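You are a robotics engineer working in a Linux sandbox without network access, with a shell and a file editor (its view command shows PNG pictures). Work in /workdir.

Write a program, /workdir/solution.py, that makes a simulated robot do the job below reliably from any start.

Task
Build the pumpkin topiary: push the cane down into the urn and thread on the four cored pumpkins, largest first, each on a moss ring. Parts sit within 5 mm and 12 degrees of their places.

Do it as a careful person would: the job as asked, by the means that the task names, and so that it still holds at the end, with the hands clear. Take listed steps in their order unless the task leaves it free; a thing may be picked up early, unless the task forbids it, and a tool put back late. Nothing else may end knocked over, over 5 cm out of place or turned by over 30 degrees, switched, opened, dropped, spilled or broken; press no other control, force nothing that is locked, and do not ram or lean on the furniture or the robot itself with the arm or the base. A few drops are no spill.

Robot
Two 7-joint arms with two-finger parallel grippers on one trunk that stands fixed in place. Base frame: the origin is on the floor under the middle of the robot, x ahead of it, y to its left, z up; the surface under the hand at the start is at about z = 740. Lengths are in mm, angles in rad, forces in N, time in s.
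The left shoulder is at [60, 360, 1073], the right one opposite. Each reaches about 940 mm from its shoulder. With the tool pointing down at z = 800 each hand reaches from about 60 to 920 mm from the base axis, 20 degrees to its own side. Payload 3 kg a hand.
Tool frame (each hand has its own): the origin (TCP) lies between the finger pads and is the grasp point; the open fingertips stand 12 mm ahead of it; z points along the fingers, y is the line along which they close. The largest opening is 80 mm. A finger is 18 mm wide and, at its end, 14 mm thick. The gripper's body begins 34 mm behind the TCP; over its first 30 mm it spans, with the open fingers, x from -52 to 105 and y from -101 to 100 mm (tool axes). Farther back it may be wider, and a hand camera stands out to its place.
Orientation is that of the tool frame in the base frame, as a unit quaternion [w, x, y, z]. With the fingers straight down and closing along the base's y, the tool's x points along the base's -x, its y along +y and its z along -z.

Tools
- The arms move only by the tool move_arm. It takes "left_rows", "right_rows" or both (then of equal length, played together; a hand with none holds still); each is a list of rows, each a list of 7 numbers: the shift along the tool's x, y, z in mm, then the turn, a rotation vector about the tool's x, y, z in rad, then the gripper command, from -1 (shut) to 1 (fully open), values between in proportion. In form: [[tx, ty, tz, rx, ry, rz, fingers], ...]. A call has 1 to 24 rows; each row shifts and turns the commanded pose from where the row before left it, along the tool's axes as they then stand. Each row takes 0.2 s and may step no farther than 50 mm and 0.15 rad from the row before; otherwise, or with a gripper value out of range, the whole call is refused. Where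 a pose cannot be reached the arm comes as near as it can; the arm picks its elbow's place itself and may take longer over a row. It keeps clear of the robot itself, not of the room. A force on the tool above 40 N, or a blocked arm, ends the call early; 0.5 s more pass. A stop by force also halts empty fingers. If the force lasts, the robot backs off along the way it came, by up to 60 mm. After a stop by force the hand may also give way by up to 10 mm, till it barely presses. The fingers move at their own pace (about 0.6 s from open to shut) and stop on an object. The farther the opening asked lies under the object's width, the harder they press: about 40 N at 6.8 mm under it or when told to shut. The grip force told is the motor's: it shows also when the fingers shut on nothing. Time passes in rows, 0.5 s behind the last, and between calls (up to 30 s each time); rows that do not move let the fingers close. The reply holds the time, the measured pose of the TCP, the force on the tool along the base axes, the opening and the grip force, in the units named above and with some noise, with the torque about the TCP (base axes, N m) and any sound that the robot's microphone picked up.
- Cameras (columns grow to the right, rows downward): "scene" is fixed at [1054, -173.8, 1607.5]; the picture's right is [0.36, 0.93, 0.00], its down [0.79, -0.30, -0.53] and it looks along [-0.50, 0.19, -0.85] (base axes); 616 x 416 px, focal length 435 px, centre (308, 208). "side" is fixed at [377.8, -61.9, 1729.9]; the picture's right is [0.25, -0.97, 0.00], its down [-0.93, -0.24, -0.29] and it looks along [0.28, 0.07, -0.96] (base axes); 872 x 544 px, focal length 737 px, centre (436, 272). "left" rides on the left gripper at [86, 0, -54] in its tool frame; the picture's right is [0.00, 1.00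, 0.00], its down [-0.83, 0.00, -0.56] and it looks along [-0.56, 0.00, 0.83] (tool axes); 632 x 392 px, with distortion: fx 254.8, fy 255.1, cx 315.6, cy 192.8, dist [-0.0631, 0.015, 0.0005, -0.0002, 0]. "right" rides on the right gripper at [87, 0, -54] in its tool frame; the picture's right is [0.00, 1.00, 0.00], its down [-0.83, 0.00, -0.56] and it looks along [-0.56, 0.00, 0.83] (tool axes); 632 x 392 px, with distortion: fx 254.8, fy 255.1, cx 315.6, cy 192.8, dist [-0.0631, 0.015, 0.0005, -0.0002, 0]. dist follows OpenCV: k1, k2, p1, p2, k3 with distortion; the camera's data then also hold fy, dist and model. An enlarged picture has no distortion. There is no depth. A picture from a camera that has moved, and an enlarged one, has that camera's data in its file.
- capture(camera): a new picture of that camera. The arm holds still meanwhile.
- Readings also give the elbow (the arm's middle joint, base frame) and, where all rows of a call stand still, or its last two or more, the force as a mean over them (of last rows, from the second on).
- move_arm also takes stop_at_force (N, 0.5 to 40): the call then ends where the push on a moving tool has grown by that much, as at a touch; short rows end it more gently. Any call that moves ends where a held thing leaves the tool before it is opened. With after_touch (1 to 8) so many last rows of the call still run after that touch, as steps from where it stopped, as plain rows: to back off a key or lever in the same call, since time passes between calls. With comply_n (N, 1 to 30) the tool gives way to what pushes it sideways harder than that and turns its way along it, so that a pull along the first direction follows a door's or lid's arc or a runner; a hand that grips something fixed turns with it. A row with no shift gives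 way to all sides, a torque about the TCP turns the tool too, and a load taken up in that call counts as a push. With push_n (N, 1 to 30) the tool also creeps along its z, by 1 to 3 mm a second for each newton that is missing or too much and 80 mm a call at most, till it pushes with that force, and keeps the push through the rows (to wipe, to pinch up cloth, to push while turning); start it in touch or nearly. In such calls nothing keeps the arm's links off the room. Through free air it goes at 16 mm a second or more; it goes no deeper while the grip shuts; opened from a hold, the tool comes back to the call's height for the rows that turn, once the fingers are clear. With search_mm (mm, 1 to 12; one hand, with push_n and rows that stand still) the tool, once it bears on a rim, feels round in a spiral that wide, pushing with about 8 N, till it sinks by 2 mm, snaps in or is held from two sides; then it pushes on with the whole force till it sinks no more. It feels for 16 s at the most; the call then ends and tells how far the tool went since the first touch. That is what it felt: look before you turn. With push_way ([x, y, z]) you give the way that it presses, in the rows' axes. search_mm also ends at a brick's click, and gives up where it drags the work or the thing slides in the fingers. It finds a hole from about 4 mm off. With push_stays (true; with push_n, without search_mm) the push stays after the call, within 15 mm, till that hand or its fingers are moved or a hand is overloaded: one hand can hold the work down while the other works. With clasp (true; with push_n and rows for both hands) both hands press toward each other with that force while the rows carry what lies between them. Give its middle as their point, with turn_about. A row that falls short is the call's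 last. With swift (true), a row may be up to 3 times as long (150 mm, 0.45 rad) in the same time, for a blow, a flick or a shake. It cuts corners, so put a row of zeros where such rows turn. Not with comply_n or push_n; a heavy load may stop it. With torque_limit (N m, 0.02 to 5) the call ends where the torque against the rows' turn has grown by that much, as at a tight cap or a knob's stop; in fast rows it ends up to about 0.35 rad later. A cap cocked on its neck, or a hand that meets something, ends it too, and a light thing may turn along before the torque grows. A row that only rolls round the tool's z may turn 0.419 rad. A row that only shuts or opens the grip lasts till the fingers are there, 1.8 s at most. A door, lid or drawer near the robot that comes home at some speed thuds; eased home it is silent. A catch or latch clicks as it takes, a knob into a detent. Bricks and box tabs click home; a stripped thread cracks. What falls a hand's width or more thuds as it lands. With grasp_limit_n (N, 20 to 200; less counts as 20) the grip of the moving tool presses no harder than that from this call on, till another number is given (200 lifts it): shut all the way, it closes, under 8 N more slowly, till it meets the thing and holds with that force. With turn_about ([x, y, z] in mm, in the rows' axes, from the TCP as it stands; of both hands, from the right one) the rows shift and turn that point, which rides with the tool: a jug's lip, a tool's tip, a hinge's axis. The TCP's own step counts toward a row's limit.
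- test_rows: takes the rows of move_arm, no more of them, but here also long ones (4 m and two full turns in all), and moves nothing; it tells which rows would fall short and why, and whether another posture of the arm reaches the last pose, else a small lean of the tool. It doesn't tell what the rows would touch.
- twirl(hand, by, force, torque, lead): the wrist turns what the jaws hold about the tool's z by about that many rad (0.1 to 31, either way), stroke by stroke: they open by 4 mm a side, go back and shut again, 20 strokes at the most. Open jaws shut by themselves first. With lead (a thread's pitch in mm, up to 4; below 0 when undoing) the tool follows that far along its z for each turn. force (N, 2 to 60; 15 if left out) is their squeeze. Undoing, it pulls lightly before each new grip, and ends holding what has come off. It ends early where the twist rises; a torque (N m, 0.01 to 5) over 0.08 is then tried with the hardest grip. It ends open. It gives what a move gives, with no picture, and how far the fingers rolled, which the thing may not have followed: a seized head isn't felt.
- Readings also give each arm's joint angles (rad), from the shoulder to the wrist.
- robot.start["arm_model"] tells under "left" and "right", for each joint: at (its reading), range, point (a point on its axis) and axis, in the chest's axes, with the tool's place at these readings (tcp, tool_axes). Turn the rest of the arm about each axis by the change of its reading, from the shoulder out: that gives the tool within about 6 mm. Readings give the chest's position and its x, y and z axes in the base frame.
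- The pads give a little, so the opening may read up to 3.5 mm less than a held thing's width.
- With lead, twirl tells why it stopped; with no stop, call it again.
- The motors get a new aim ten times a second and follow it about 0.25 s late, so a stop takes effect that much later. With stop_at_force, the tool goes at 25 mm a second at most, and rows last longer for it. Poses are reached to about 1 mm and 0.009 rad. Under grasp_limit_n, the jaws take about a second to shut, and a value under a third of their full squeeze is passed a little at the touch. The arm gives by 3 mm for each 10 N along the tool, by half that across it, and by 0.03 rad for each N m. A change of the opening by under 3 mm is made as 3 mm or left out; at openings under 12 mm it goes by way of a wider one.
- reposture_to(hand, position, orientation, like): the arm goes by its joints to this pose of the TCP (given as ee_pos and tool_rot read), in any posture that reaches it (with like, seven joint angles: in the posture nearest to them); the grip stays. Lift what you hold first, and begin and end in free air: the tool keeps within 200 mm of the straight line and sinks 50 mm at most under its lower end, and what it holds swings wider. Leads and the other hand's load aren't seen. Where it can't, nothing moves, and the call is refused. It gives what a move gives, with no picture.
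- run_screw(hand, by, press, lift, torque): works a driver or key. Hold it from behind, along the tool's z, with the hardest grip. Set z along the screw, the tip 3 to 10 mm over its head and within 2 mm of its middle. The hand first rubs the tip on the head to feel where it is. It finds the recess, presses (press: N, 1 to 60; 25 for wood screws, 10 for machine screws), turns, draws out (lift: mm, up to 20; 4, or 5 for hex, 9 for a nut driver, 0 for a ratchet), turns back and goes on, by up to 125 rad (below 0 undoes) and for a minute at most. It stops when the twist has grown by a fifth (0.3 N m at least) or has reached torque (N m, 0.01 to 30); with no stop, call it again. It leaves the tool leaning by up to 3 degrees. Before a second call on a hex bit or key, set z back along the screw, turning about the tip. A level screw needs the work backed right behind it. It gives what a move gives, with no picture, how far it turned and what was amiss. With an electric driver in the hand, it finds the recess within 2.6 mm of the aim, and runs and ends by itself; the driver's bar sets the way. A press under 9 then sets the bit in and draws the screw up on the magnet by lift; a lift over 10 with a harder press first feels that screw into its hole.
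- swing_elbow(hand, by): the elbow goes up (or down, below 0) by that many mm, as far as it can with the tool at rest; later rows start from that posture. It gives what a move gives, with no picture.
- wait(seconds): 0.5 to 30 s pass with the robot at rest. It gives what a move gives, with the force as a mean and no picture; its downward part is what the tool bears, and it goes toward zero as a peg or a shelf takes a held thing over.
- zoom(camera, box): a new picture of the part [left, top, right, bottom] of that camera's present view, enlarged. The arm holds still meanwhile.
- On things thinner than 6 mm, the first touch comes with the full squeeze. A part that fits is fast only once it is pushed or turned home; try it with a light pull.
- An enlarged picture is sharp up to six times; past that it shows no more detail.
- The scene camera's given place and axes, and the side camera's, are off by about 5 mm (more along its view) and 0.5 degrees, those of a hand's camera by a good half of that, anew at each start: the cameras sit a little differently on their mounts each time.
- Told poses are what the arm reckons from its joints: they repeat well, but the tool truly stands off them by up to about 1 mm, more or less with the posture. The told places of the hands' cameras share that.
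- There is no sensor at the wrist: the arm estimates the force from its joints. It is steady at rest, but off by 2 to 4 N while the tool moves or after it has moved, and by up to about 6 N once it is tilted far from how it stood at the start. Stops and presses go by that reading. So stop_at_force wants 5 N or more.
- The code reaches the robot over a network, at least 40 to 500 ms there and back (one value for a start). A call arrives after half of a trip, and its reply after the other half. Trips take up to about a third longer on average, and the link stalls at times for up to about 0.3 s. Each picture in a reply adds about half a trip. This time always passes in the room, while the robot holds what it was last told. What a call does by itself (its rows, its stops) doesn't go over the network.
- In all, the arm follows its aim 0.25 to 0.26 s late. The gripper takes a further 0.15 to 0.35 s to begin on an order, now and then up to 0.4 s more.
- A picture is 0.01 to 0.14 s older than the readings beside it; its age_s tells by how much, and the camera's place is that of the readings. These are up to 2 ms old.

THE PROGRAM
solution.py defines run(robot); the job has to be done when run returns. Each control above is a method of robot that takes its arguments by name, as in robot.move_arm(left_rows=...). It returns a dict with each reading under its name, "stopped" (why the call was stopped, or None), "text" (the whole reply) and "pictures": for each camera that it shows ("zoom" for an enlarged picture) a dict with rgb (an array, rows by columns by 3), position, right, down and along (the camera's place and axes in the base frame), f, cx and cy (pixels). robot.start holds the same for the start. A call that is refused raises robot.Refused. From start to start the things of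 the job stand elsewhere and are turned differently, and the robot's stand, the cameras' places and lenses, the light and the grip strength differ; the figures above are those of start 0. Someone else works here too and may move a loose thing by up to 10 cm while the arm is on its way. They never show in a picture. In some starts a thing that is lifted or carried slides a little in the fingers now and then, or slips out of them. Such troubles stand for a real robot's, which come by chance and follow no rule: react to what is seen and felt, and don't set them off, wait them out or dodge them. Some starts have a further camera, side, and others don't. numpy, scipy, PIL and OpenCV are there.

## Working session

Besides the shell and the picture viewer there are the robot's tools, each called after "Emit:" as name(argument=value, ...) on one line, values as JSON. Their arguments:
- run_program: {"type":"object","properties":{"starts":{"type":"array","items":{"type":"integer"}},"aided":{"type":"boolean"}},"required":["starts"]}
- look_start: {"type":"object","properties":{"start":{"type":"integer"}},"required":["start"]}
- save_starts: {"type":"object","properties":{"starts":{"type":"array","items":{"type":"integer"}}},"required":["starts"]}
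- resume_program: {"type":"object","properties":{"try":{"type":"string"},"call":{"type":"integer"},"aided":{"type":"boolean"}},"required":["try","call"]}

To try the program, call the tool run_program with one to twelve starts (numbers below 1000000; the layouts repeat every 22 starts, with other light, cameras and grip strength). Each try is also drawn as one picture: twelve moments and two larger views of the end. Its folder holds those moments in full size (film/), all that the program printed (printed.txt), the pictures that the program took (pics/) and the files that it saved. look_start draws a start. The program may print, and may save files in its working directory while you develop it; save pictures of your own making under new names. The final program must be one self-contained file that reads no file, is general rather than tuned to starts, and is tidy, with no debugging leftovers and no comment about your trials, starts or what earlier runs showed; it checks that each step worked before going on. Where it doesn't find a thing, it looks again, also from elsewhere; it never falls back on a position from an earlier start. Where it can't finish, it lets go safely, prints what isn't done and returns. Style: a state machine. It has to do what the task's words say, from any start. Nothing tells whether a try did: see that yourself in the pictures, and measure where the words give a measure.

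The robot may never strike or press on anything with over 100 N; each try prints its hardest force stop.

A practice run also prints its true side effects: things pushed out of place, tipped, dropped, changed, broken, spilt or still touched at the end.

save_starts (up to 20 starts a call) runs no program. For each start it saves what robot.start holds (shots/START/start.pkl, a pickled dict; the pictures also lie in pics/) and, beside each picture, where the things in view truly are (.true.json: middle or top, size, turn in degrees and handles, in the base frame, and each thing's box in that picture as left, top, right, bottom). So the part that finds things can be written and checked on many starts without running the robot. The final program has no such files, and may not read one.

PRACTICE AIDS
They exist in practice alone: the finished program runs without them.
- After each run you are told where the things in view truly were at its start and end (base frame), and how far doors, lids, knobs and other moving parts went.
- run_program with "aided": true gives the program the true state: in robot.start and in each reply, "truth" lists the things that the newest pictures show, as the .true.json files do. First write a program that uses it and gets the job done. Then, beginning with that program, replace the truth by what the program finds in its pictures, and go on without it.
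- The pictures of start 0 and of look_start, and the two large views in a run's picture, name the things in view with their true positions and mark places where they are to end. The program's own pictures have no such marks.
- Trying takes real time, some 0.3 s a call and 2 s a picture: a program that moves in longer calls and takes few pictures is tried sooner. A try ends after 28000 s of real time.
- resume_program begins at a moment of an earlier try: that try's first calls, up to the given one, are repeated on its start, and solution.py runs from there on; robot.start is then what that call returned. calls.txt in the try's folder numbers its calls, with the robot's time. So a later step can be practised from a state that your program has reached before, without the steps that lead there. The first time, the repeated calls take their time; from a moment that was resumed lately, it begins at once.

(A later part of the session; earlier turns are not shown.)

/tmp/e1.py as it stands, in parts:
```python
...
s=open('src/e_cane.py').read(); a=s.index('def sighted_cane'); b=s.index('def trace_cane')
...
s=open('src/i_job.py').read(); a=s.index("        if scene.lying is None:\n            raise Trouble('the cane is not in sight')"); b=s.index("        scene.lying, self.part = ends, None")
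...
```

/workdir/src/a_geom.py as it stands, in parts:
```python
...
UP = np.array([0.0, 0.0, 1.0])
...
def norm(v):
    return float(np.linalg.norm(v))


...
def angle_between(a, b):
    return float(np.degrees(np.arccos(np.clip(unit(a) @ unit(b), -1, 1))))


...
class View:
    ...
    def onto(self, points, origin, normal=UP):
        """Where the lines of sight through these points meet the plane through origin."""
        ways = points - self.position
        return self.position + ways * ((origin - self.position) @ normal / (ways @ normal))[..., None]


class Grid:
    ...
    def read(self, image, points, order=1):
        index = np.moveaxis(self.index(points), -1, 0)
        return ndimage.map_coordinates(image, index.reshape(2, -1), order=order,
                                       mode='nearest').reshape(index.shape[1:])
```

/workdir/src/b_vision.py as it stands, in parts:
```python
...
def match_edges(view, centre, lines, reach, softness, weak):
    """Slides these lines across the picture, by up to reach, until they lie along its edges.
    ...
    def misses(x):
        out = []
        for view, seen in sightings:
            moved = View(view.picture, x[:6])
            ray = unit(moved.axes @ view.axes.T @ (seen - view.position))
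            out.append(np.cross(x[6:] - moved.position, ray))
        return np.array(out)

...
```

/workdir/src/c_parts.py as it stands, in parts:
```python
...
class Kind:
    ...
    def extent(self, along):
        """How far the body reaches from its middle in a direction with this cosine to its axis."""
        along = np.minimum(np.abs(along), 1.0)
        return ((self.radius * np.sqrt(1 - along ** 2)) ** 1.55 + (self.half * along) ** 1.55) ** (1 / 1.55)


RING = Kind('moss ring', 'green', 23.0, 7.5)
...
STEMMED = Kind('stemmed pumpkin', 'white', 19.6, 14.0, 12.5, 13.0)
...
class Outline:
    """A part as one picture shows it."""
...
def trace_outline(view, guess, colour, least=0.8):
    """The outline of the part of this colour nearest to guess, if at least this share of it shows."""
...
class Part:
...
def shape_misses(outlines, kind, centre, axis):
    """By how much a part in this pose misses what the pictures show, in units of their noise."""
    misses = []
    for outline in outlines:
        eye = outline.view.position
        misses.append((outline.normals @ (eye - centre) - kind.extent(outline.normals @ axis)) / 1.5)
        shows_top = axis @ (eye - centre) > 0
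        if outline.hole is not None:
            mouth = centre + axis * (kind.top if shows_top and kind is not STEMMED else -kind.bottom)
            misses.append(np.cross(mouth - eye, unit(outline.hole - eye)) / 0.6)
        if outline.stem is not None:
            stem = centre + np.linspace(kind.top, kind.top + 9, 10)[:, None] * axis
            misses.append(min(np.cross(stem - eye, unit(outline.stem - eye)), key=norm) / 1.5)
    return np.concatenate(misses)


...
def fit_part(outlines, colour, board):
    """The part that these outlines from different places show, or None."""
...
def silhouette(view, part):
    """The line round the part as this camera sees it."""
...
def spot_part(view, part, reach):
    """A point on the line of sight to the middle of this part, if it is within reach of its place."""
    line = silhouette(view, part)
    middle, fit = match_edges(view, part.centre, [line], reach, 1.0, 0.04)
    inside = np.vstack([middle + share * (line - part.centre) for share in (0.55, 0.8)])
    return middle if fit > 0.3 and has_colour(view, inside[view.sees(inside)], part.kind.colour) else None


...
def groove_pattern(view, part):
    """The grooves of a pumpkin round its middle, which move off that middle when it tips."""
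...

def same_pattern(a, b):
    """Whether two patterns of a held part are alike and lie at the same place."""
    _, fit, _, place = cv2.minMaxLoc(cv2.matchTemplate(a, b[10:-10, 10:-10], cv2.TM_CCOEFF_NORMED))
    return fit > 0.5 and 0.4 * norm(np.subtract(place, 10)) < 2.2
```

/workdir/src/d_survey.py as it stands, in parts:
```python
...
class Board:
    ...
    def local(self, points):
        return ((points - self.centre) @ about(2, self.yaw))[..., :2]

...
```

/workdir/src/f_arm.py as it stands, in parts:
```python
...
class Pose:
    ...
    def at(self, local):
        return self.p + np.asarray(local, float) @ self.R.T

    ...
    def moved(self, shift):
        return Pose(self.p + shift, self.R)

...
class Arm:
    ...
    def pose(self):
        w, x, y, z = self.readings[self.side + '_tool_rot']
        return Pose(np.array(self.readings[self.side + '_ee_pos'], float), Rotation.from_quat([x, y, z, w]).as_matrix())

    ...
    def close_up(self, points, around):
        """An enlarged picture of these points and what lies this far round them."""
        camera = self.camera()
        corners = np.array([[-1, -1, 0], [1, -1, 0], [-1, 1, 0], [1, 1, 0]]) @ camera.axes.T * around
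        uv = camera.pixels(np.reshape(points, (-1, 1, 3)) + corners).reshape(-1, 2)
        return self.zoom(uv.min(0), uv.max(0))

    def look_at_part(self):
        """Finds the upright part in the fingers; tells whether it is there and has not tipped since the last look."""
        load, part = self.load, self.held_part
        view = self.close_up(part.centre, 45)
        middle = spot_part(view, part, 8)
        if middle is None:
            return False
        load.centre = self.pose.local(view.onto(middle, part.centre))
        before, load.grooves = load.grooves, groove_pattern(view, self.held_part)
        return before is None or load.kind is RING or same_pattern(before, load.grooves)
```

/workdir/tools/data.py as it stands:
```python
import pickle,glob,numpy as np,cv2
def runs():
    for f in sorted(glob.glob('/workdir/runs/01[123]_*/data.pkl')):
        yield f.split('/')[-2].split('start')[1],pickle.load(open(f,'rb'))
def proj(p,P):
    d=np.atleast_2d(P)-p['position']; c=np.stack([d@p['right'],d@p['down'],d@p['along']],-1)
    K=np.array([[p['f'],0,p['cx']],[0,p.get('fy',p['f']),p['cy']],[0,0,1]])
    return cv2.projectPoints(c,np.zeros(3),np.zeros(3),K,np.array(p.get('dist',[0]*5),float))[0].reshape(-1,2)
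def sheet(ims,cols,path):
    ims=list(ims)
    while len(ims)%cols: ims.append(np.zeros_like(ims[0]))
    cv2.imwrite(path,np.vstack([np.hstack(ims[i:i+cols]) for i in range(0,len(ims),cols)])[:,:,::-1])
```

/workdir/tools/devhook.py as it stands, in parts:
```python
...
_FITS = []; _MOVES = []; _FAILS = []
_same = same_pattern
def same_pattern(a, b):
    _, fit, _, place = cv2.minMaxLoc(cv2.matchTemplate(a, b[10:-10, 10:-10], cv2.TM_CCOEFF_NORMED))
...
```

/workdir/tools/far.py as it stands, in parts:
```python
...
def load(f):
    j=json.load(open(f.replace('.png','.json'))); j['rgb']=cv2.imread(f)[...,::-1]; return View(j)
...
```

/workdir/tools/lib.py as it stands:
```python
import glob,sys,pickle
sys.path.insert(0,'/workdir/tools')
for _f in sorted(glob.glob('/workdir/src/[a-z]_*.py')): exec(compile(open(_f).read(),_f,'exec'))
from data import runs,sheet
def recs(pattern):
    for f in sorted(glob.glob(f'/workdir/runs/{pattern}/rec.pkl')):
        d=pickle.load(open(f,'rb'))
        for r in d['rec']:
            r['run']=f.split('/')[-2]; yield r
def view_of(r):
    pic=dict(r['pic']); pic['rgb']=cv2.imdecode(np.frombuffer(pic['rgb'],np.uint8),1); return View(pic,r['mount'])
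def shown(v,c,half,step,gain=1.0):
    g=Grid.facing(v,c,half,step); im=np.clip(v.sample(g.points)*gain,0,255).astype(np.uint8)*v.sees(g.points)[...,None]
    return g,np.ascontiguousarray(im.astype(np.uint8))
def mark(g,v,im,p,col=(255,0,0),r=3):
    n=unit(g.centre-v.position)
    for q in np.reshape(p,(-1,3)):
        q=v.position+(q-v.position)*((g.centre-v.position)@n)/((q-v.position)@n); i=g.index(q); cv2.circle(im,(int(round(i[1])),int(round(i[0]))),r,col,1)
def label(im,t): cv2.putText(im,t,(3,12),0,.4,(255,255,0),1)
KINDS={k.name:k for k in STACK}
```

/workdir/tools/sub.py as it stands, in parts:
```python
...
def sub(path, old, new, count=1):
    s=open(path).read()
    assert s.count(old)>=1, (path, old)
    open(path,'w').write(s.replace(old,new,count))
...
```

```bash
cd /workdir && ls runs | sed 's/_start.*//' | uniq -c | tr '\n' ' '; cat > /tmp/t.py <<'E'
exec(open('/workdir/tools/lib.py').read())
import collections
C=collections.Counter()
for pat_ in ['015*','016*','017*','018*','019*','020*','021*','022*','023*']:
  for r in recs(pat_):
    L=r.get('loads',[None,None])[r['side']=='right']
    if L and L[0] and r['truth'] and r['state'] in('pick','aim_part','thread'):
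        P=Pose(L[3],L[4]); c=P.at(L[1]); t=min((t for t in r['truth'] if 'centre' in t),key=lambda t:norm(np.array(t['centre'])-c))
        C[(r['run'][:3],r['state'],r['caller'][-2],r['caller'][-3])]+=1
        if (t.get('tilt') or 0)>6: print(r['run'],r['n'],r['state'],r['caller'][-3:],L[0],t['name'],t['tilt'],(np.array(t['centre'])-c).round(1))
print(C)
E
python3 /tmp/t.py
```

```text
      1 002       1 004       1 005       1 006       1 007       1 008       1 009       1 010       2 011      12 012       1 013       1 014       2 015       4 016       8 017       1 018       1 019      12 020       2 021       2 022       6 023      10 024      12 025       6 026       8 027       4 028      12 029      12 030       1 031      12 032 016_start16 273 aim_part ['aim_part', 'close_up', 'zoom'] medium pumpkin medium cored pumpkin 15 [-0.1 -0.2 -7.4]
016_start16 275 aim_part ['aim_part', 'close_up', 'zoom'] medium pumpkin medium cored pumpkin 15 [-0.4 -0.2 -7.4]
017_start1 118 pick ['look_at_part', 'close_up', 'zoom'] moss ring moss ring 32 [ 0.9 -0.   0.2]
017_start1 294 pick ['look_at_part', 'close_up', 'zoom'] medium pumpkin medium cored pumpkin 32 [-0.   1.8  0.7]
017_start18 116 pick ['look_at_part', 'close_up', 'zoom'] small pumpkin small cored pumpkin 180 [-0.8  0.7  0.5]
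017_start18 150 pick ['look_at_part', 'close_up', 'zoom'] small pumpkin small cored pumpkin 179 [-0.6  0.5  0.5]
017_start18 229 pick ['look_at_part', 'close_up', 'zoom'] moss ring moss ring 26 [-0.3 -0.9  1.5]
017_start6 354 pick ['look_at_part', 'close_up', 'zoom'] moss ring moss ring 38 [ 1.4 -0.1  0.7]
020_start10 299 pick ['look_at_part', 'close_up', 'zoom'] medium pumpkin medium cored pumpkin 40 [ 0.7 -0.2  1.3]
020_start13 516 pick ['look_at_part', 'close_up', 'zoom'] moss ring moss ring 32 [0.4 0.  1.5]
020_start14 206 pick ['look_at_part', 'close_up', 'zoom'] large pumpkin large cored pumpkin 37 [ 0.8  0.1 -0. ]
020_start18 132 pick ['look_at_part', 'close_up', 'zoom'] small pumpkin small cored pumpkin 180 [0.7 0.4 0.5]
020_start18 219 pick ['look_at_part', 'close_up', 'zoom'] moss ring moss ring 25 [ 0.1 -0.8  0.8]
020_start18 406 pick ['look_at_part', 'close_up', 'zoom'] moss ring moss ring 27 [ 1.7  0.  -0.1]
020_start18 478 pick ['look_at_part', 'close_up', 'zoom'] moss ring moss ring 38 [0.7 0.1 1.7]
020_start3 383 pick ['look_at_part', 'close_up', 'zoom'] medium pumpkin medium cored pumpkin 41 [-1.3 -0.5 -0.3]
020_start3 436 pick ['look_at_part', 'close_up', 'zoom'] moss ring moss ring 29 [ 0.  -0.   0.6]
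020_start4 531 pick ['look_at_part', 'close_up', 'zoom'] moss ring moss ring 36 [-0.1 -0.2 -0. ]
020_start5 374 pick ['look_at_part', 'close_up', 'zoom'] moss ring moss ring 29 [ 0.4 -1.6  1. ]
020_start5 3227 pick ['look_at_part', 'close_up', 'zoom'] stemmed pumpkin stemmed cored pumpkin 61 [4.5 0.2 2.5]
020_start6 382 pick ['look_at_part', 'close_up', 'zoom'] moss ring moss ring 39 [ 0.8 -0.9 -0.3]
020_start8 249 pick ['look_at_part', 'close_up', 'zoom'] medium pumpkin medium cored pumpkin 27 [0.9 0.2 0.2]
020_start8 390 pick ['look_at_part', 'close_up', 'zoom'] moss ring moss ring 26 [-0.3  0.5  0.4]
020_start9 265 pick ['look_at_part', 'close_up', 'zoom'] medium pumpkin medium cored pumpkin 36 [-1.3 -0.7  0.5]
Counter({('020', 'pick', 'close_up', 'look_at_part'): 394, ('020', 'aim_part', 'close_up', 'aim_part'): 95, ('020', 'aim_part', 'close_up', 'look_at_part'): 95, ('017', 'pick', 'close_up', 'look_at_part'): 55, ('017', 'aim_part', 'close_up', 'aim_part'): 45, ('017', 'aim_part', 'close_up', 'look_at_part'): 45, ('016', 'aim_part', 'close_up', 'aim_part'): 32, ('015', 'aim_part', 'close_up', 'see_tip'): 16, ('015', 'aim_part', 'close_up', 'see_load'): 16, ('023', 'pick', 'close_up', 'look_at_part'): 11, ('023', 'aim_part', 'close_up', 'aim_part'): 7, ('023', 'aim_part', 'close_up', 'look_at_part'): 7})
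```

```bash
cd /workdir && cat > /tmp/t.py <<'E'
exec(open('/workdir/tools/lib.py').read())
want={('016_start16',273),('016_start16',275),('025_start238',251),('027_start280',351),('025_start232',271),('032_start2008',255),('032_start2042',609),('025_start232',497),('025_start221',308)}
ims=[]
for run in sorted({w[0] for w in want}):
  last=None
  for r in recs(run):
    L=r.get('loads',[None,None])[r['side']=='right']
    if not (L and L[0]): continue
    def draw(r):
        L=r['loads'][r['side']=='right']; v=view_of(r); P=Pose(L[3],L[4]); part=Part(KINDS[L[0]],P.at(L[1]),L[4]@L[2])
        g,im=shown(v,part.centre,40,.33); m,f=match_edges(v,part.centre,[silhouette(v,part)],8,1.0,.04)
        mark(g,v,im,silhouette(v,part)[::6],(0,0,255),1); mark(g,v,im,silhouette(v,part)[::6]+m-part.centre,(255,0,0),1); mark(g,v,im,part.centre+part.axis*part.kind.top,(0,255,0))
        label(im,f"{r['run'][-9:]} {r['n']} {f:.2f}@{norm(m-part.centre):.1f}"); ims.append(im)
    if (run,r['n']) in want:
        if last: draw(last)
        draw(r)
    if r['state']=='pick': last=r
H=min(i.shape[0] for i in ims); ims=[i[:H,:H] for i in ims]
while len(ims)%4: ims.append(ims[0]*0)
cv2.imwrite('/workdir/view/a.png',np.vstack([np.hstack(ims[i:i+4]) for i in range(0,len(ims),4)])[...,::-1])
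E
python3 /tmp/t.py
```

```text
(no output)
```

View /workdir/view/a.png

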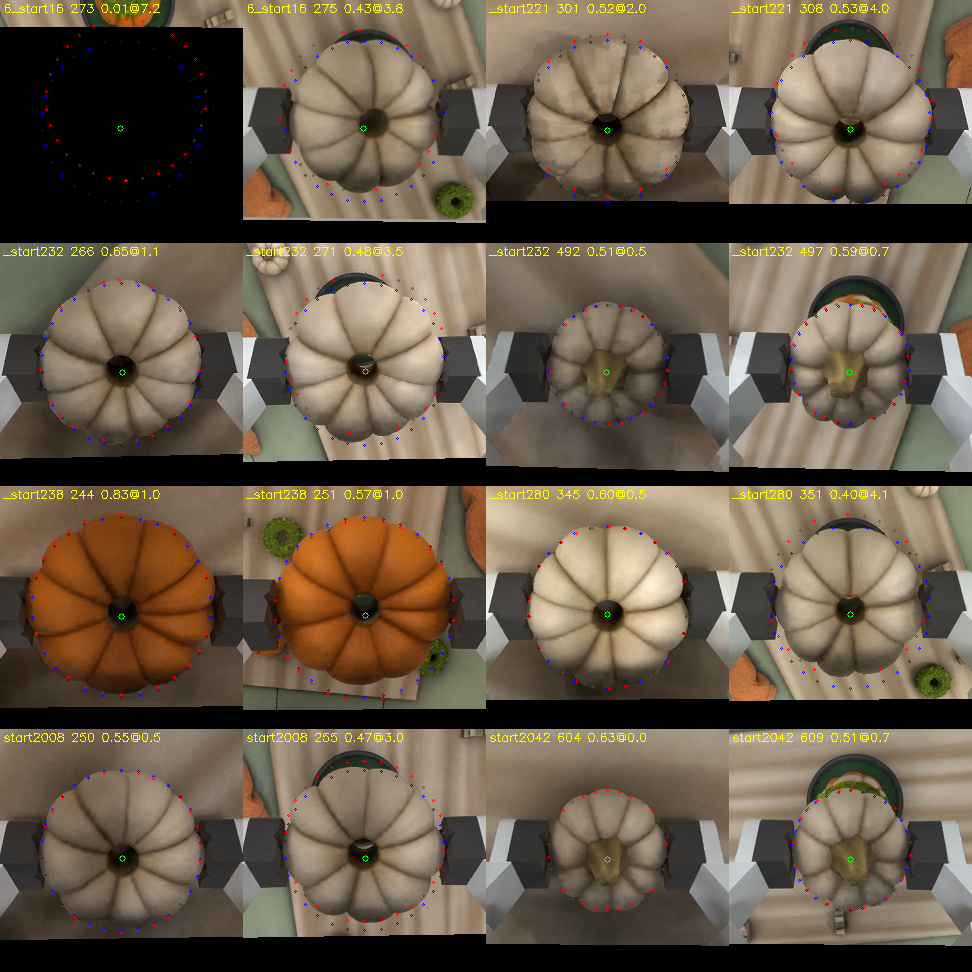

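```bash
cd /workdir && cat > /tmp/t.py <<'E'
exec(open('/workdir/tools/lib.py').read())
ims=[]
for r in recs('032_start2009'):
    if r['state']=='examine' and r['part'][0].startswith('stem') and norm(r['part'][1][:2]-[835,77])<15:
        v=view_of(r); c=r['part'][1]; g,im=shown(v,c,50,.45); o=trace_outline(v,c,'white')
        t=f"{r['n']} {r['side'][0]} el{90-angle_between(v.position-c,UP):.0f} d{norm(v.position-c):.0f} "
        if o:
            mark(g,v,im,o.middle,(0,0,255))
            if o.hole is not None: mark(g,v,im,o.hole,(255,0,0),5); t+='H'
            if o.stem is not None: mark(g,v,im,o.stem,(0,255,0),5); t+='S'
        else: t+='none'
        label(im,t); ims.append(im)
print(len(ims)); ims=ims[:10]+ims[-5:]
H=min(i.shape[0] for i in ims); ims=[i[:H,:H] for i in ims]
while len(ims)%5: ims.append(ims[0]*0)
cv2.imwrite('/workdir/view/a.png',np.vstack([np.hstack(ims[i:i+5]) for i in range(0,len(ims),5)])[...,::-1])
E
python3 /tmp/t.py
```

```text
30
```

View /workdir/view/a.png

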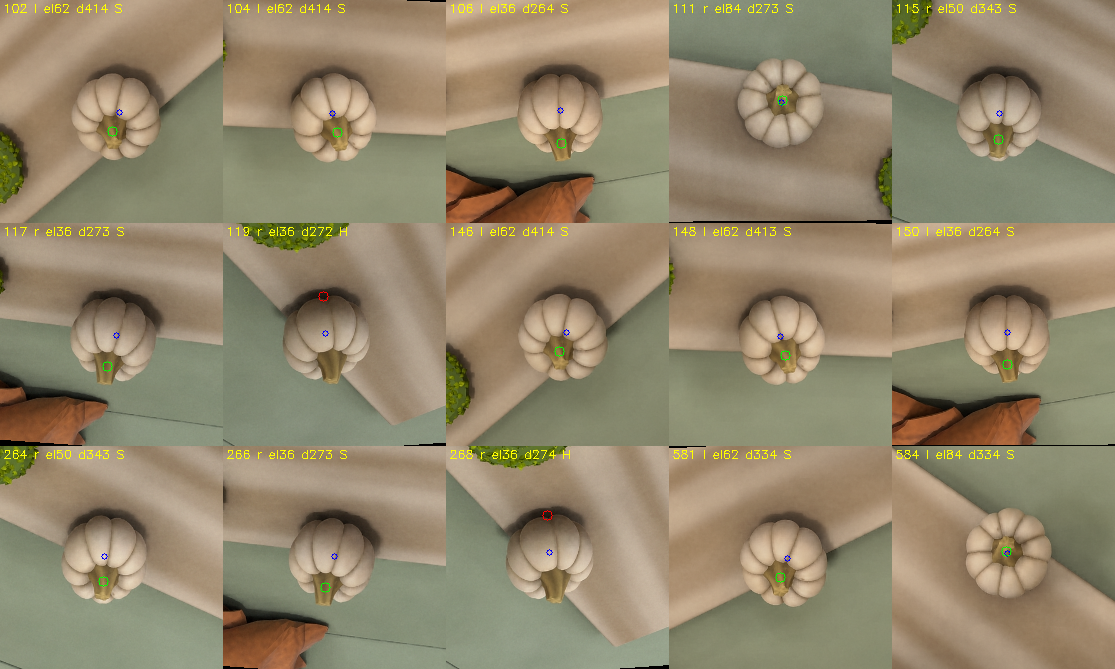

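```bash
cd /workdir && cat > /tmp/t.py <<'E'
exec(open('/workdir/tools/lib.py').read())
np.set_printoptions(precision=1,suppress=True,linewidth=220)
O=[]
for r in recs('032_start2009'):
    if r['state']=='examine' and r['part'][0].startswith('stem') and norm(r['part'][1][:2]-[835,77])<15 and r['n']<122:
        v=view_of(r); c=r['part'][1]; o=trace_outline(v,c,'white'); O.append(o); B=Board(*r['board'])
        print(r['n'],shape_misses([o],STEMMED,np.array([837,77,766.]),UP)*1.5)
_s=solve
def solve(m,f):
    x,c=_s(m,f); C.append((round(c,1),x.round(1).tolist())); return x,c
for a,b in ((0,2),(0,3),(0,4),(1,5),(2,6),(3,7)):
    C=[]; p=fit_part(O[a:b],'white',B); print(a,b,p and (p.kind.name,p.centre,p.flat),sorted(C)[:2],[c for c in C if len(c[1])==3])
E
python3 /tmp/t.py
```

```text
102 [-0.1 -0.4 -0.3 -0.1 -0.5 -0.7 -0.4  0.9  2.1  2.6  2.9  3.   3.5  3.7  3.7  3.7  3.9  3.7  2.8  2.5  2.1  1.1  1.   1.6  1.5  1.1  0.5  0.4  0.3 -0.   0.   0.  -0.4  0.5 -0.4]
104 [-0.4 -0.1 -0.  -0.1 -0.4 -0.8 -0.9 -0.9 -0.5 -0.1  0.9  1.6  2.4  2.7  3.1  4.   4.4  4.3  4.   3.9  3.5  2.2  1.8  1.4  0.7 -0.4 -0.6 -0.3 -0.6 -1.  -0.3 -0.3 -0.1  0.2 -0. ]
106 [ 2.   1.7  1.3  1.   0.5 -0.3 -0.7 -1.5  0.1  1.8  3.3  4.4  5.   5.1  5.   5.2  4.8  5.   4.6  4.3  3.9  3.   1.7  0.6  0.5  0.2 -0.2 -0.3 -0.2 -0.2  0.4  1.7  0.1  0.2  0. ]
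111 [ 0.6  0.2  0.6  0.5  0.3 -0.4 -0.5 -0.6 -0.8 -0.9 -0.4 -0.4 -0.2 -0.1 -0.1 -0.   0.   0.1  0.1  0.  -0.7 -0.4  0.1  0.  -0.6 -0.5 -0.6 -0.2 -0.1 -0.1  0.1  0.6  0.   0.5 -0. ]
115 [ 1.2  1.1  0.1 -0.  -0.4 -0.3 -0.5 -1.3 -0.   1.3  2.5  3.2  3.6  3.8  4.   4.   3.3  3.1  2.8  2.1  1.7  1.4  0.7  0.  -0.7 -0.2 -0.3 -0.3  0.4  0.6  0.8  1.1 -0.1 -0.  -0.1]
117 [ 2.2  1.8  1.5  0.7  0.1 -0.5 -0.2  0.9  2.5  3.8  4.5  4.8  4.5  4.8  4.8  4.4  4.   3.7  3.3  2.5  1.9  1.  -0.3 -0.4 -0.8 -0.7 -0.6 -0.7 -0.1  0.5  1.8  2.3  0.2 -0.2  0.4]
119 [  1.7   1.9   1.7   0.8   0.4   0.5   0.3   0.3  -0.   -0.    0.3   1.6   2.5   3.    3.5   3.9   3.9   3.6   3.4   3.    2.3   1.2  -0.2  -0.4  -0.1   0.3   0.4   0.7   0.8   0.8   1.4   1.9 -16.9  10.7   5.8]
0 2 None [(np.float64(51.3), [836.0, 77.1, 763.8, -1.0, 0.0]), (np.float64(51.3), [836.0, 77.1, 763.8, -1.0, 0.0])] [(np.float64(330.8), [838.0, 76.1, 759.0]), (np.float64(369.2), [838.9, 76.6, 763.4]), (np.float64(54.5), [835.6, 77.1, 765.3]), (np.float64(96.3), [835.7, 77.2, 765.6])]
0 3 None [(np.float64(93.8), [835.9, 77.2, 764.1, -3.4, 1.0]), (np.float64(93.8), [835.9, 77.2, 764.1, -3.3, 1.0])] [(np.float64(435.7), [840.2, 75.7, 760.1]), (np.float64(506.8), [840.9, 75.6, 760.4]), (np.float64(104.7), [835.4, 77.3, 765.2]), (np.float64(184.9), [835.5, 77.3, 765.6])]
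0 4 None [(np.float64(102.6), [836.7, 77.0, 763.4, -2.9, 0.8]), (np.float64(102.6), [836.7, 77.0, 763.4, -2.9, 0.9])] [(np.float64(642.0), [840.5, 75.7, 759.0]), (np.float64(711.8), [841.4, 75.5, 759.1]), (np.float64(113.9), [836.2, 77.1, 764.7]), (np.float64(196.6), [836.3, 77.1, 765.2])]
1 5 None [(np.float64(96.1), [836.7, 77.0, 763.8, -3.7, -0.6]), (np.float64(96.1), [836.7, 77.0, 763.8, -3.7, -0.6])] [(np.float64(637.6), [841.6, 77.1, 758.4]), (np.float64(722.3), [841.9, 77.1, 759.1]), (np.float64(111.3), [836.2, 76.9, 764.9]), (np.float64(204.2), [836.2, 76.9, 765.3])]
2 6 None [(np.float64(101.0), [836.9, 77.2, 763.8, -6.5, 0.7]), (np.float64(101.0), [836.9, 77.2, 763.8, -6.5, 0.7])] [(np.float64(581.8), [842.6, 76.7, 758.9]), (np.float64(681.6), [842.7, 76.5, 759.5]), (np.float64(135.0), [836.4, 77.2, 764.8]), (np.float64(242.5), [836.4, 77.2, 765.3])]
3 7 None [(np.float64(137.0), [836.7, 77.2, 764.2, -3.1, -1.7]), (np.float64(137.0), [836.7, 77.2, 764.2, -3.0, -1.7])] [(np.float64(734.9), [839.8, 78.7, 760.6]), (np.float64(816.6), [840.4, 78.9, 760.8]), (np.float64(149.1), [836.4, 77.1, 764.7]), (np.float64(302.8), [836.5, 77.0, 765.1])]
```

```bash
cd /workdir && nproc && cat > tools/exam.py <<'E'
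"""cache outlines of all recorded examine sequences"""
exec(open('/workdir/tools/lib.py').read())
import multiprocessing as mp
def one(f):
    run=f.split('/')[-2]; seqs=[]; key=None
    for r in recs(run):
        if r['state']!='examine' or 'measure_part' not in r['caller']: key=None; continue
        k=(r['part'][0],tuple(r['part'][1]))
        if k!=key: seqs.append(dict(run=run,n=r['n'],kind=r['part'][0],guess=r['part'][1],board=r['board'],truth=[],O=[])); key=k
        v=view_of(r); o=trace_outline(v,r['part'][1],KINDS[r['part'][0]].colour)
        seqs[-1]['truth']+=r['truth'] or []
        if o: seqs[-1]['O'].append((v.position,o.middle,o.normals,o.hole,o.stem))
    return seqs
if __name__=='__main__':
    F=sorted(sum((glob.glob(f'/workdir/runs/{p}/rec.pkl') for p in ('024*','025*','026*','027*','028*','032*')),[]))
    with mp.Pool(4) as p: S=sum(p.map(one,F,1),[])
    pickle.dump(S,open('/tmp/exam.pkl','wb')); print(len(S))
E
time python3 tools/exam.py
```

```text
2
732
real	0m49.712s
user	1m26.161s
sys	0m9.932s
```

```bash
cd /workdir && cat > tools/exam2.py <<'E'
exec(open('/workdir/tools/lib.py').read())
import types, multiprocessing as mp
S=[s for s in pickle.load(open('/tmp/exam.pkl','rb')) if len(s['O'])>=2 and s['kind']!='moss ring' and KINDS[s['kind']].colour=='white']
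_sm=shape_misses; _solve=solve
def sm2(outlines,kind,centre,axis):
    out=[]
    for o in outlines:
        m=_sm([o],kind,centre,axis); n=len(o.normals)
        m[:n]/=1+W*np.maximum(-o.normals[:,2],0)*(m[:n]>0)
        out.append(m)
    return np.concatenate(out)
def one(s):
    global shape_misses,solve,W
    O=[Outline(types.SimpleNamespace(position=p),m,n,h,st) for p,m,n,h,st in s['O']]; B=Board(*s['board']); res=[]
    for W in (0,2,4):
        shape_misses=sm2; C=[]
        def solve(m,f):
            x,c=_solve(m,f); C.append(c+(8 if len(f)==5 else 0)); return x,c
        for k in range(2,len(O)+1):
            del C[:]; o=O[:k][-4:]; p=fit_part(o,'white',B)
            if p and (p.flat or k>=3): break
        T=[t for t in s['truth'] if 'cored' in t['name'] and t['name'][:2] in('me','st')]; err=None
        if T:
            t=min(T[::-1],key=lambda t:norm(np.array(t['centre'])-O[0].middle)); c=np.array(t['centre'],float)
            if p:
                d=p.centre+(p.axis*5*(p.kind is STEMMED))-c; err=(norm(d[:2]),abs(d[2]),abs(angle_between(p.axis,UP)-(t.get('tilt') or 0)),t['name'][:2]==p.kind.name[:2])
            else: err=('none',round(norm(c-O[0].middle)))
        res.append((k,min(C)/len(o),p and p.flat,err,any(x.hole is not None or x.stem is not None for x in O)))
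    return s['run'],s['n'],s['kind'],res
if __name__=='__main__':
    with mp.Pool(2) as p: R=p.map(one,S,4)
    pickle.dump(R,open('/tmp/exam2.pkl','wb'))
    for i in range(3):
        E=np.array([r[3][i][3] for r in R if r[3][i][3] and r[3][i][3][0]!='none'],float)
        print(i,len(E),'xy,z,tilt pct50/90/max',np.percentile(E[:,:3],[50,90,98,100],axis=0).round(1).T.tolist(),'kind wrong',(E[:,3]==0).sum(),'views',sum(r[3][i][0] for r in R),'flat',sum(bool(r[3][i][2]) for r in R))
    for r in R:
        if any(x[2] is None for x in r[3]) or len({x[2] for x in r[3]})>1: print(r[0],r[1],r[2][:2],[(x[0],round(x[1]),x[2]) for x in r[3]],r[3][-1][3] and np.round(r[3][-1][3][1:],1),r[3][0][4])
E
time python3 tools/exam2.py
```

```text
0 111 xy,z,tilt pct50/90/max [[0.7, 1.3, 1.6, 1.9], [0.4, 0.5, 0.9, 1.3], [0.0, 1.6, 3.1, 4.2]] kind wrong 0 views 534 flat 125
1 112 xy,z,tilt pct50/90/max [[0.7, 1.3, 1.6, 1.9], [0.5, 0.7, 0.9, 1.2], [0.0, 1.4, 2.4, 3.6]] kind wrong 0 views 507 flat 130
2 113 xy,z,tilt pct50/90/max [[0.7, 1.3, 1.7, 314.0], [0.5, 0.8, 1.0, 16.3], [0.0, 1.0, 2.9, 88.1]] kind wrong 0 views 507 flat 130
024_start11 121 me [(7, 90, None), (7, 82, None), (7, 78, None)] [128] True
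024_start2 117 me [(3, 425, None), (3, 365, None), (3, 338, None)] [287] True
024_start2 130 me [(2, 326, None), (2, 273, None), (2, 247, None)] [283] False
024_start21 109 me [(4, 347, None), (4, 321, None), (4, 308, None)] [325] False
024_start6 250 me [(2, 78, None), (2, 67, None), (2, 62, None)] [256] False
024_start7 246 me [(3, 452, None), (3, 403, None), (3, 377, None)] [303] True
024_start9 102 st [(8, 23, None), (2, 14, True), (2, 10, True)] [0. 0. 1.] True
024_start9 465 st [(3, 53, None), (3, 47, None), (3, 46, None)] [40] True
024_start9 498 me [(2, 247, None), (2, 184, None), (2, 153, None)] [477] False
025_start221 339 me [(3, 88, None), (3, 86, None), (3, 85, None)] [222] False
025_start228 452 st [(2, 179, None), (2, 152, None), (2, 139, None)] [339] True
025_start232 110 me [(2, 263, None), (2, 252, None), (2, 234, None)] [346] False
025_start232 307 me [(3, 397, None), (3, 342, None), (3, 315, None)] [547] True
025_start232 474 me [(2, 154, None), (2, 135, None), (2, 126, None)] [476] False
025_start237 184 me [(4, 86, None), (4, 72, None), (4, 66, None)] [190] False
025_start237 315 st [(2, 127, None), (2, 113, None), (2, 102, None)] [223] True
025_start237 322 me [(2, 485, None), (2, 382, None), (2, 339, None)] [219] True
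026_start245 114 me [(2, 395, None), (2, 330, None), (2, 304, None)] [265] True
026_start245 169 me [(4, 179, None), (4, 163, None), (4, 154, None)] [385] False
026_start245 214 st [(2, 110, None), (2, 100, None), (2, 98, None)] [340] True
026_start250 207 st [(8, 199, None), (8, 193, None), (8, 187, None)] [216] True
026_start253 154 me [(2, 26, None), (2, 22, None), (2, 21, False)] [16.3 88.1  1. ] False
026_start253 167 st [(4, 119, None), (4, 114, None), (4, 111, None)] [133] True
027_start245 114 me [(2, 324, None), (2, 284, None), (2, 269, None)] [258] False
027_start245 190 me [(2, 549, None), (2, 437, None), (2, 389, None)] [261] True
027_start250 148 me [(2, 173, None), (2, 139, None), (2, 124, None)] [214] True
027_start250 166 st [(2, 132, None), (2, 118, None), (2, 109, None)] [503] True
027_start250 224 me [(2, 441, None), (2, 297, None), (2, 234, None)] [239] False
027_start250 464 me [(3, 142, None), (3, 135, None), (3, 131, None)] [215] True
027_start265 169 me [(4, 462, None), (4, 417, None), (4, 396, None)] [263] False
027_start274 155 me [(3, 246, None), (3, 233, None), (3, 226, None)] [251] True
027_start274 194 me [(2, 431, None), (2, 316, None), (2, 270, None)] [335] False
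027_start274 346 me [(2, 362, None), (2, 299, None), (2, 274, None)] [342] True
027_start278 114 me [(2, 35, None), (2, 28, None), (2, 26, None)] [356] False
027_start280 114 me [(2, 358, None), (2, 298, None), (2, 275, None)] [304] True
027_start282 189 me [(3, 405, None), (3, 362, None), (3, 336, None)] [280] False
028_start263 274 st [(2, 233, None), (2, 217, None), (2, 205, None)] [325] False
028_start263 284 me [(2, 331, None), (2, 276, None), (2, 237, None)] [375] False
032_start2002 109 me [(2, 331, None), (2, 277, None), (2, 250, None)] None False
032_start2002 267 st [(3, 555, None), (3, 460, None), (3, 421, None)] None True
032_start2002 379 st [(4, 432, None), (4, 388, None), (4, 370, None)] None False
032_start2002 390 me [(2, 331, None), (2, 275, None), (2, 246, None)] None False
032_start2002 625 st [(2, 192, None), (2, 138, None), (2, 120, None)] None True
032_start2002 636 me [(3, 427, None), (3, 328, None), (3, 290, None)] None False
032_start2005 209 me [(3, 150, None), (3, 141, None), (3, 137, None)] None False
032_start2005 310 st [(2, 92, None), (2, 81, None), (2, 76, None)] None True
032_start2005 376 me [(2, 430, None), (2, 299, None), (2, 243, None)] None False
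032_start2005 451 st [(2, 279, None), (2, 269, None), (2, 261, None)] None True
032_start2006 319 st [(3, 378, None), (3, 317, None), (3, 291, None)] None False
032_start2006 329 me [(2, 291, None), (2, 228, None), (2, 196, None)] None False
032_start2008 438 st [(2, 174, None), (2, 117, None), (2, 98, None)] None True
032_start2009 102 st [(7, 36, None), (2, 15, True), (2, 10, True)] None True
032_start2009 146 st [(7, 37, None), (2, 16, True), (2, 11, True)] None True
032_start2009 190 st [(7, 38, None), (2, 16, True), (2, 10, True)] None True
032_start2009 210 me [(2, 344, None), (2, 288, None), (2, 260, None)] None False
032_start2009 223 st [(3, 361, None), (3, 322, None), (3, 303, None)] None False
032_start2009 251 st [(7, 38, None), (2, 16, True), (2, 10, True)] None True
032_start2009 587 me [(2, 512, None), (2, 419, None), (2, 382, None)] None False
032_start2010 112 me [(2, 314, None), (2, 248, None), (2, 225, None)] None True
032_start2010 479 me [(2, 165, None), (2, 151, None), (2, 144, None)] None True
032_start2020 111 me [(2, 193, None), (2, 184, None), (2, 179, None)] None False
032_start2042 342 me [(2, 356, None), (2, 305, None), (2, 280, None)] None False
real	1m40.815s
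user	3m18.568s
sys	0m0.184s
```

```bash
cd /workdir && python3 - <<'E'
exec(open('/workdir/tools/sub.py').read())
c='/workdir/src/c_parts.py'; f='/workdir/src/f_arm.py'
sub(c,'''        misses.append((outline.normals @ (eye - centre) - kind.extent(outline.normals @ axis)) / 1.5)
''','''        beyond = outline.normals @ (eye - centre) - kind.extent(outline.normals @ axis)
        below = np.maximum(-outline.normals[:, 2], 0)  # there a white pumpkin's outline may take in its shadow
        misses.append(beyond / (1.5 + 4.5 * below * (beyond > 0) * (kind.colour == 'white')))
''')
sub(c,'''def same_pattern(a, b):
    """Whether two patterns of a held part are alike and lie at the same place."""
    _, fit, _, place = cv2.minMaxLoc(cv2.matchTemplate(a, b[10:-10, 10:-10], cv2.TM_CCOEFF_NORMED))
    return fit > 0.5 and 0.4 * norm(np.subtract(place, 10)) < 2.2
''','''def pattern_shift(a, b):
    """How far one pattern of a held part lies off the other; infinite if they are not alike."""
    _, fit, _, place = cv2.minMaxLoc(cv2.matchTemplate(a, b[10:-10, 10:-10], cv2.TM_CCOEFF_NORMED))
    return 0.4 * norm(np.subtract(place, 10)) if fit > 0.3 else np.inf
''')
sub(f,'''        """Finds the upright part in the fingers; tells whether it is there and has not tipped since the last look."""
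        load, part = self.load, self.held_part
        view = self.close_up(part.centre, 45)
        middle = spot_part(view, part, 8)
        if middle is None:
            return False
        load.centre = self.pose.local(view.onto(middle, part.centre))
        before, load.grooves = load.grooves, groove_pattern(view, self.held_part)
        return before is None or load.kind is RING or same_pattern(before, load.grooves)
''','''        """Finds the upright part in the fingers; tells whether it is there and has not tipped since the last look.

        An edge behind a pumpkin can pass for its own, so its grooves decide whether it has moved.
        """
        load, part = self.load, self.held_part
        view = self.close_up(part.centre, 45)
        middle = spot_part(view, part, 8)
        if middle is None:
            return False
        options, shifts = [Part(part.kind, view.onto(middle, part.centre), part.axis), part], [0.0]
        if load.grooves is not None and load.kind is not RING:
            shifts = [pattern_shift(load.grooves, groove_pattern(view, option)) for option in options]
        found = options[np.argmin(shifts)]
        load.centre, load.grooves = self.pose.local(found.centre), groove_pattern(view, found)
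        return min(shifts) < 2.2
''')
sub('/workdir/tools/devhook.py','''_same = same_pattern
def same_pattern(a, b):''','''_same = pattern_shift
def pattern_shift(a, b):''')
E
grep -n "same_pattern" src/*.py tools/*.py | head; python3 tools/falls.py 016 017 020 023 024 025 026 027 028; grep -n "class Board" -A32 src/d_survey.py
```

```text
tools/final_v1.py:489:def same_pattern(a, b):
tools/final_v1.py:1074:        return before is None or load.kind is RING or same_pattern(before, load.grooves)
tools/sim.py:88:def same_pattern(a,b): return True
tools/slides.py:17:        same_pattern(first[0],pt)
tools/slides.py:18:        rows.append((r['run'][-7:],r['n'],kind.name[:2],tilt,norm(loc-first[1]),*same_pattern.fit,(loc-first[1])@P.R.T))
017_start10  recover  mo   from [-14. 128. 180.] to None tilt None went None
017_start16  aim_part mo   from [-124.  -21.  126.] to [-121.  -20.    7.] tilt 0 went 3
017_start18  turn_ove sm   from [-59. 221. 114.] to [-57. 221.  15.] tilt 180 went 2
017_start6   aim_part mo   from [ -6. 153. 254.] to [ 55. 152.   7.] tilt 0 went 61
020_start10  aim_part la   from [  15. -165.  175.] to [   3. -188.   19.] tilt 0 went 26
020_start3   aim_part mo   from [ 26. -75. 295.] to [ 26. -75.   7.] tilt 0 went 1
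020_start4   aim_part mo   from [-54. 100. 172.] to [-19.  95.   7.] tilt 0 went 36
020_start5   aim_part la   from [  35. -161.  211.] to [  36. -174.   19.] tilt 0 went 13
020_start5   aim_part mo   from [-54. 101. 259.] to [165.  28.   5.] tilt 40 went 230
020_start5   pick     st   from [ 39. 148.  96.] to [ 39. 139.  19.] tilt 0 went 9
020_start5   pick     st   from [ 38. 147.  96.] to [ 40. 154.  19.] tilt 0 went 7
020_start5   set_down st   from [ 38. 147.  76.] to None tilt None went None
020_start5   set_down st   from [ 38. 147.  40.] to None tilt None went None
020_start5   set_down st   from [ 39. 147.  42.] to [-110.  136.   22.] tilt 61 went 150
020_start5   set_down st   from [-56. 146.  43.] to None tilt None went None
020_start5   pick     st   from [-58. 147.  96.] to [-61. 133.  19.] tilt 0 went 15
020_start5   set_down st   from [-56. 126.  74.] to None tilt None went None
020_start6   aim_part sm   from [ 40. 174. 160.] to [ 50. 209.  15.] tilt 0 went 37
020_start6   aim_part mo   from [ 38.  97. 250.] to [ 25. 101.   7.] tilt 0 went 13
020_start6   recover  mo   from [-19. 128.  76.] to [-20. 123.   7.] tilt 0 went 5
023_start20  pick     me   from [-18. 151.  78.] to [-29. 138.  17.] tilt 0 went 17
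023_start20  aim_part me   from [-59. 102. 242.] to [-54.  42.  17.] tilt 0 went 60
023_start20  aim_part mo   from [ 21. 198. 152.] to [ 24. 207.   7.] tilt 0 went 10
023_start20  aim_part st   from [ 17.  50. 273.] to [74. 90. 16.] tilt 138 went 70
024_start21  aim_part la   from [  44. -158.  166.] to [  33. -160.   19.] tilt 0 went 11
024_start21  aim_part la   from [  46. -139.  191.] to [  53. -142.   19.] tilt 0 went 8
024_start21  aim_part mo   from [-11. 201. 117.] to [  3. 189.   7.] tilt 0 went 19
025_start223 pick     mo   from [ 122. -239.   85.] to [ 146. -245.    4.] tilt 29 went 25
025_start224 aim_part mo   from [-84. 109. 131.] to [-61.  90.   7.] tilt 0 went 29
025_start228 set_down mo   from [-72. 146.  38.] to [-72. 146.   7.] tilt 0 went 0
025_start228 aim_part st   from [ 52. 102. 165.] to [ 55. 122.  19.] tilt 0 went 20
025_start232 aim_part st   from [  87. -138.   83.] to [  85. -137.   19.] tilt 0 went 2
025_start232 aim_part st   from [  16. -116.  201.] to [   2. -118.   19.] tilt 0 went 14
025_start236 aim_part mo   from [  24. -192.  274.] to [  21. -201.    7.] tilt 0 went 9
025_start237 aim_part mo   from [-46. -34. 248.] to [ -9. -50.   7.] tilt 0 went 40
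025_start237 aim_part mo   from [-93. -84. 280.] to [-51. -81.   7.] tilt 0 went 42
025_start238 recover  la   from [  4. -35. 308.] to [117. 150.  28.] tilt 63 went 217
025_start238 aim_part mo   from [-70. -27. 244.] to [-37. -14.   7.] tilt 0 went 35
025_start238 aim_part sm   from [ -57. -238.   82.] to [ -64. -237.   15.] tilt 0 went 7
025_start238 pick     sm   from [ -73. -288.   77.] to [ -82. -282.    3.] tilt 0 went 10
026_start253 aim_part sm   from [ 20. 120. 275.] to [ 19. 122.  23.] tilt 92 went 2
026_start257 aim_cane cane from [-149.   59.  152.] to [-121.   31.    4.] tilt 90 went 39
026_start261 aim_part me   from [  30. -102.  234.] to [ -14. -137.   17.] tilt 0 went 56
027_start268 aim_part mo   from [-111.  193.   89.] to [-115.  199.    7.] tilt 0 went 7
028_start263 pick     la   from [  -1. -156.   80.] to [  25. -166.   19.] tilt 0 went 28
028_start263 aim_part mo   from [-13. 201. 115.] to [ -3. 194.   7.] tilt 0 went 12
6:class Board:
7-    centre: np.ndarray
8-    yaw: float
9-
10-    def place(self, ahead, left):
11-        """The point on the board that lies this far from its middle."""
12-        return self.centre + np.multiply.outer(ahead, level(self.yaw)) + np.multiply.outer(left, level(self.yaw + 90))
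13-
14-    def local(self, points):
15-        return ((points - self.centre) @ about(2, self.yaw))[..., :2]
16-
17-    def inset(self, points):
18-        """How far inside the board's edge the points lie; below zero outside."""
19-        over = np.abs(self.local(points)) - BOARD_HALF
20-        return -np.linalg.norm(np.maximum(over, 0), axis=-1) - np.minimum(over.max(-1), 0)
21-
22-    def near(self, points):
23-        """Whether the points lie over the part of the table round the board."""
24-        ahead, left = np.moveaxis(self.local(points), -1, 0)
25-        return (ahead > -200) & (ahead < 350) & (left > -600) & (left < 440)
26-
27-
28-def table_grid(z, step):
29-    return Grid([760, 50, z], [320, 640], step)
30-
31-
32-def table_map(views, grid, measure):
33-    """The highest value of measure(brightness, redness, yellowness) that any view gives on the grid."""
34-    best = np.zeros(grid.shape, np.float32)
35-    for view in views:
36-        seen = view.sees(grid.points, 2)
37-        if seen.any():
38-            window = ndimage.find_objects(seen.astype(int))[0]
```

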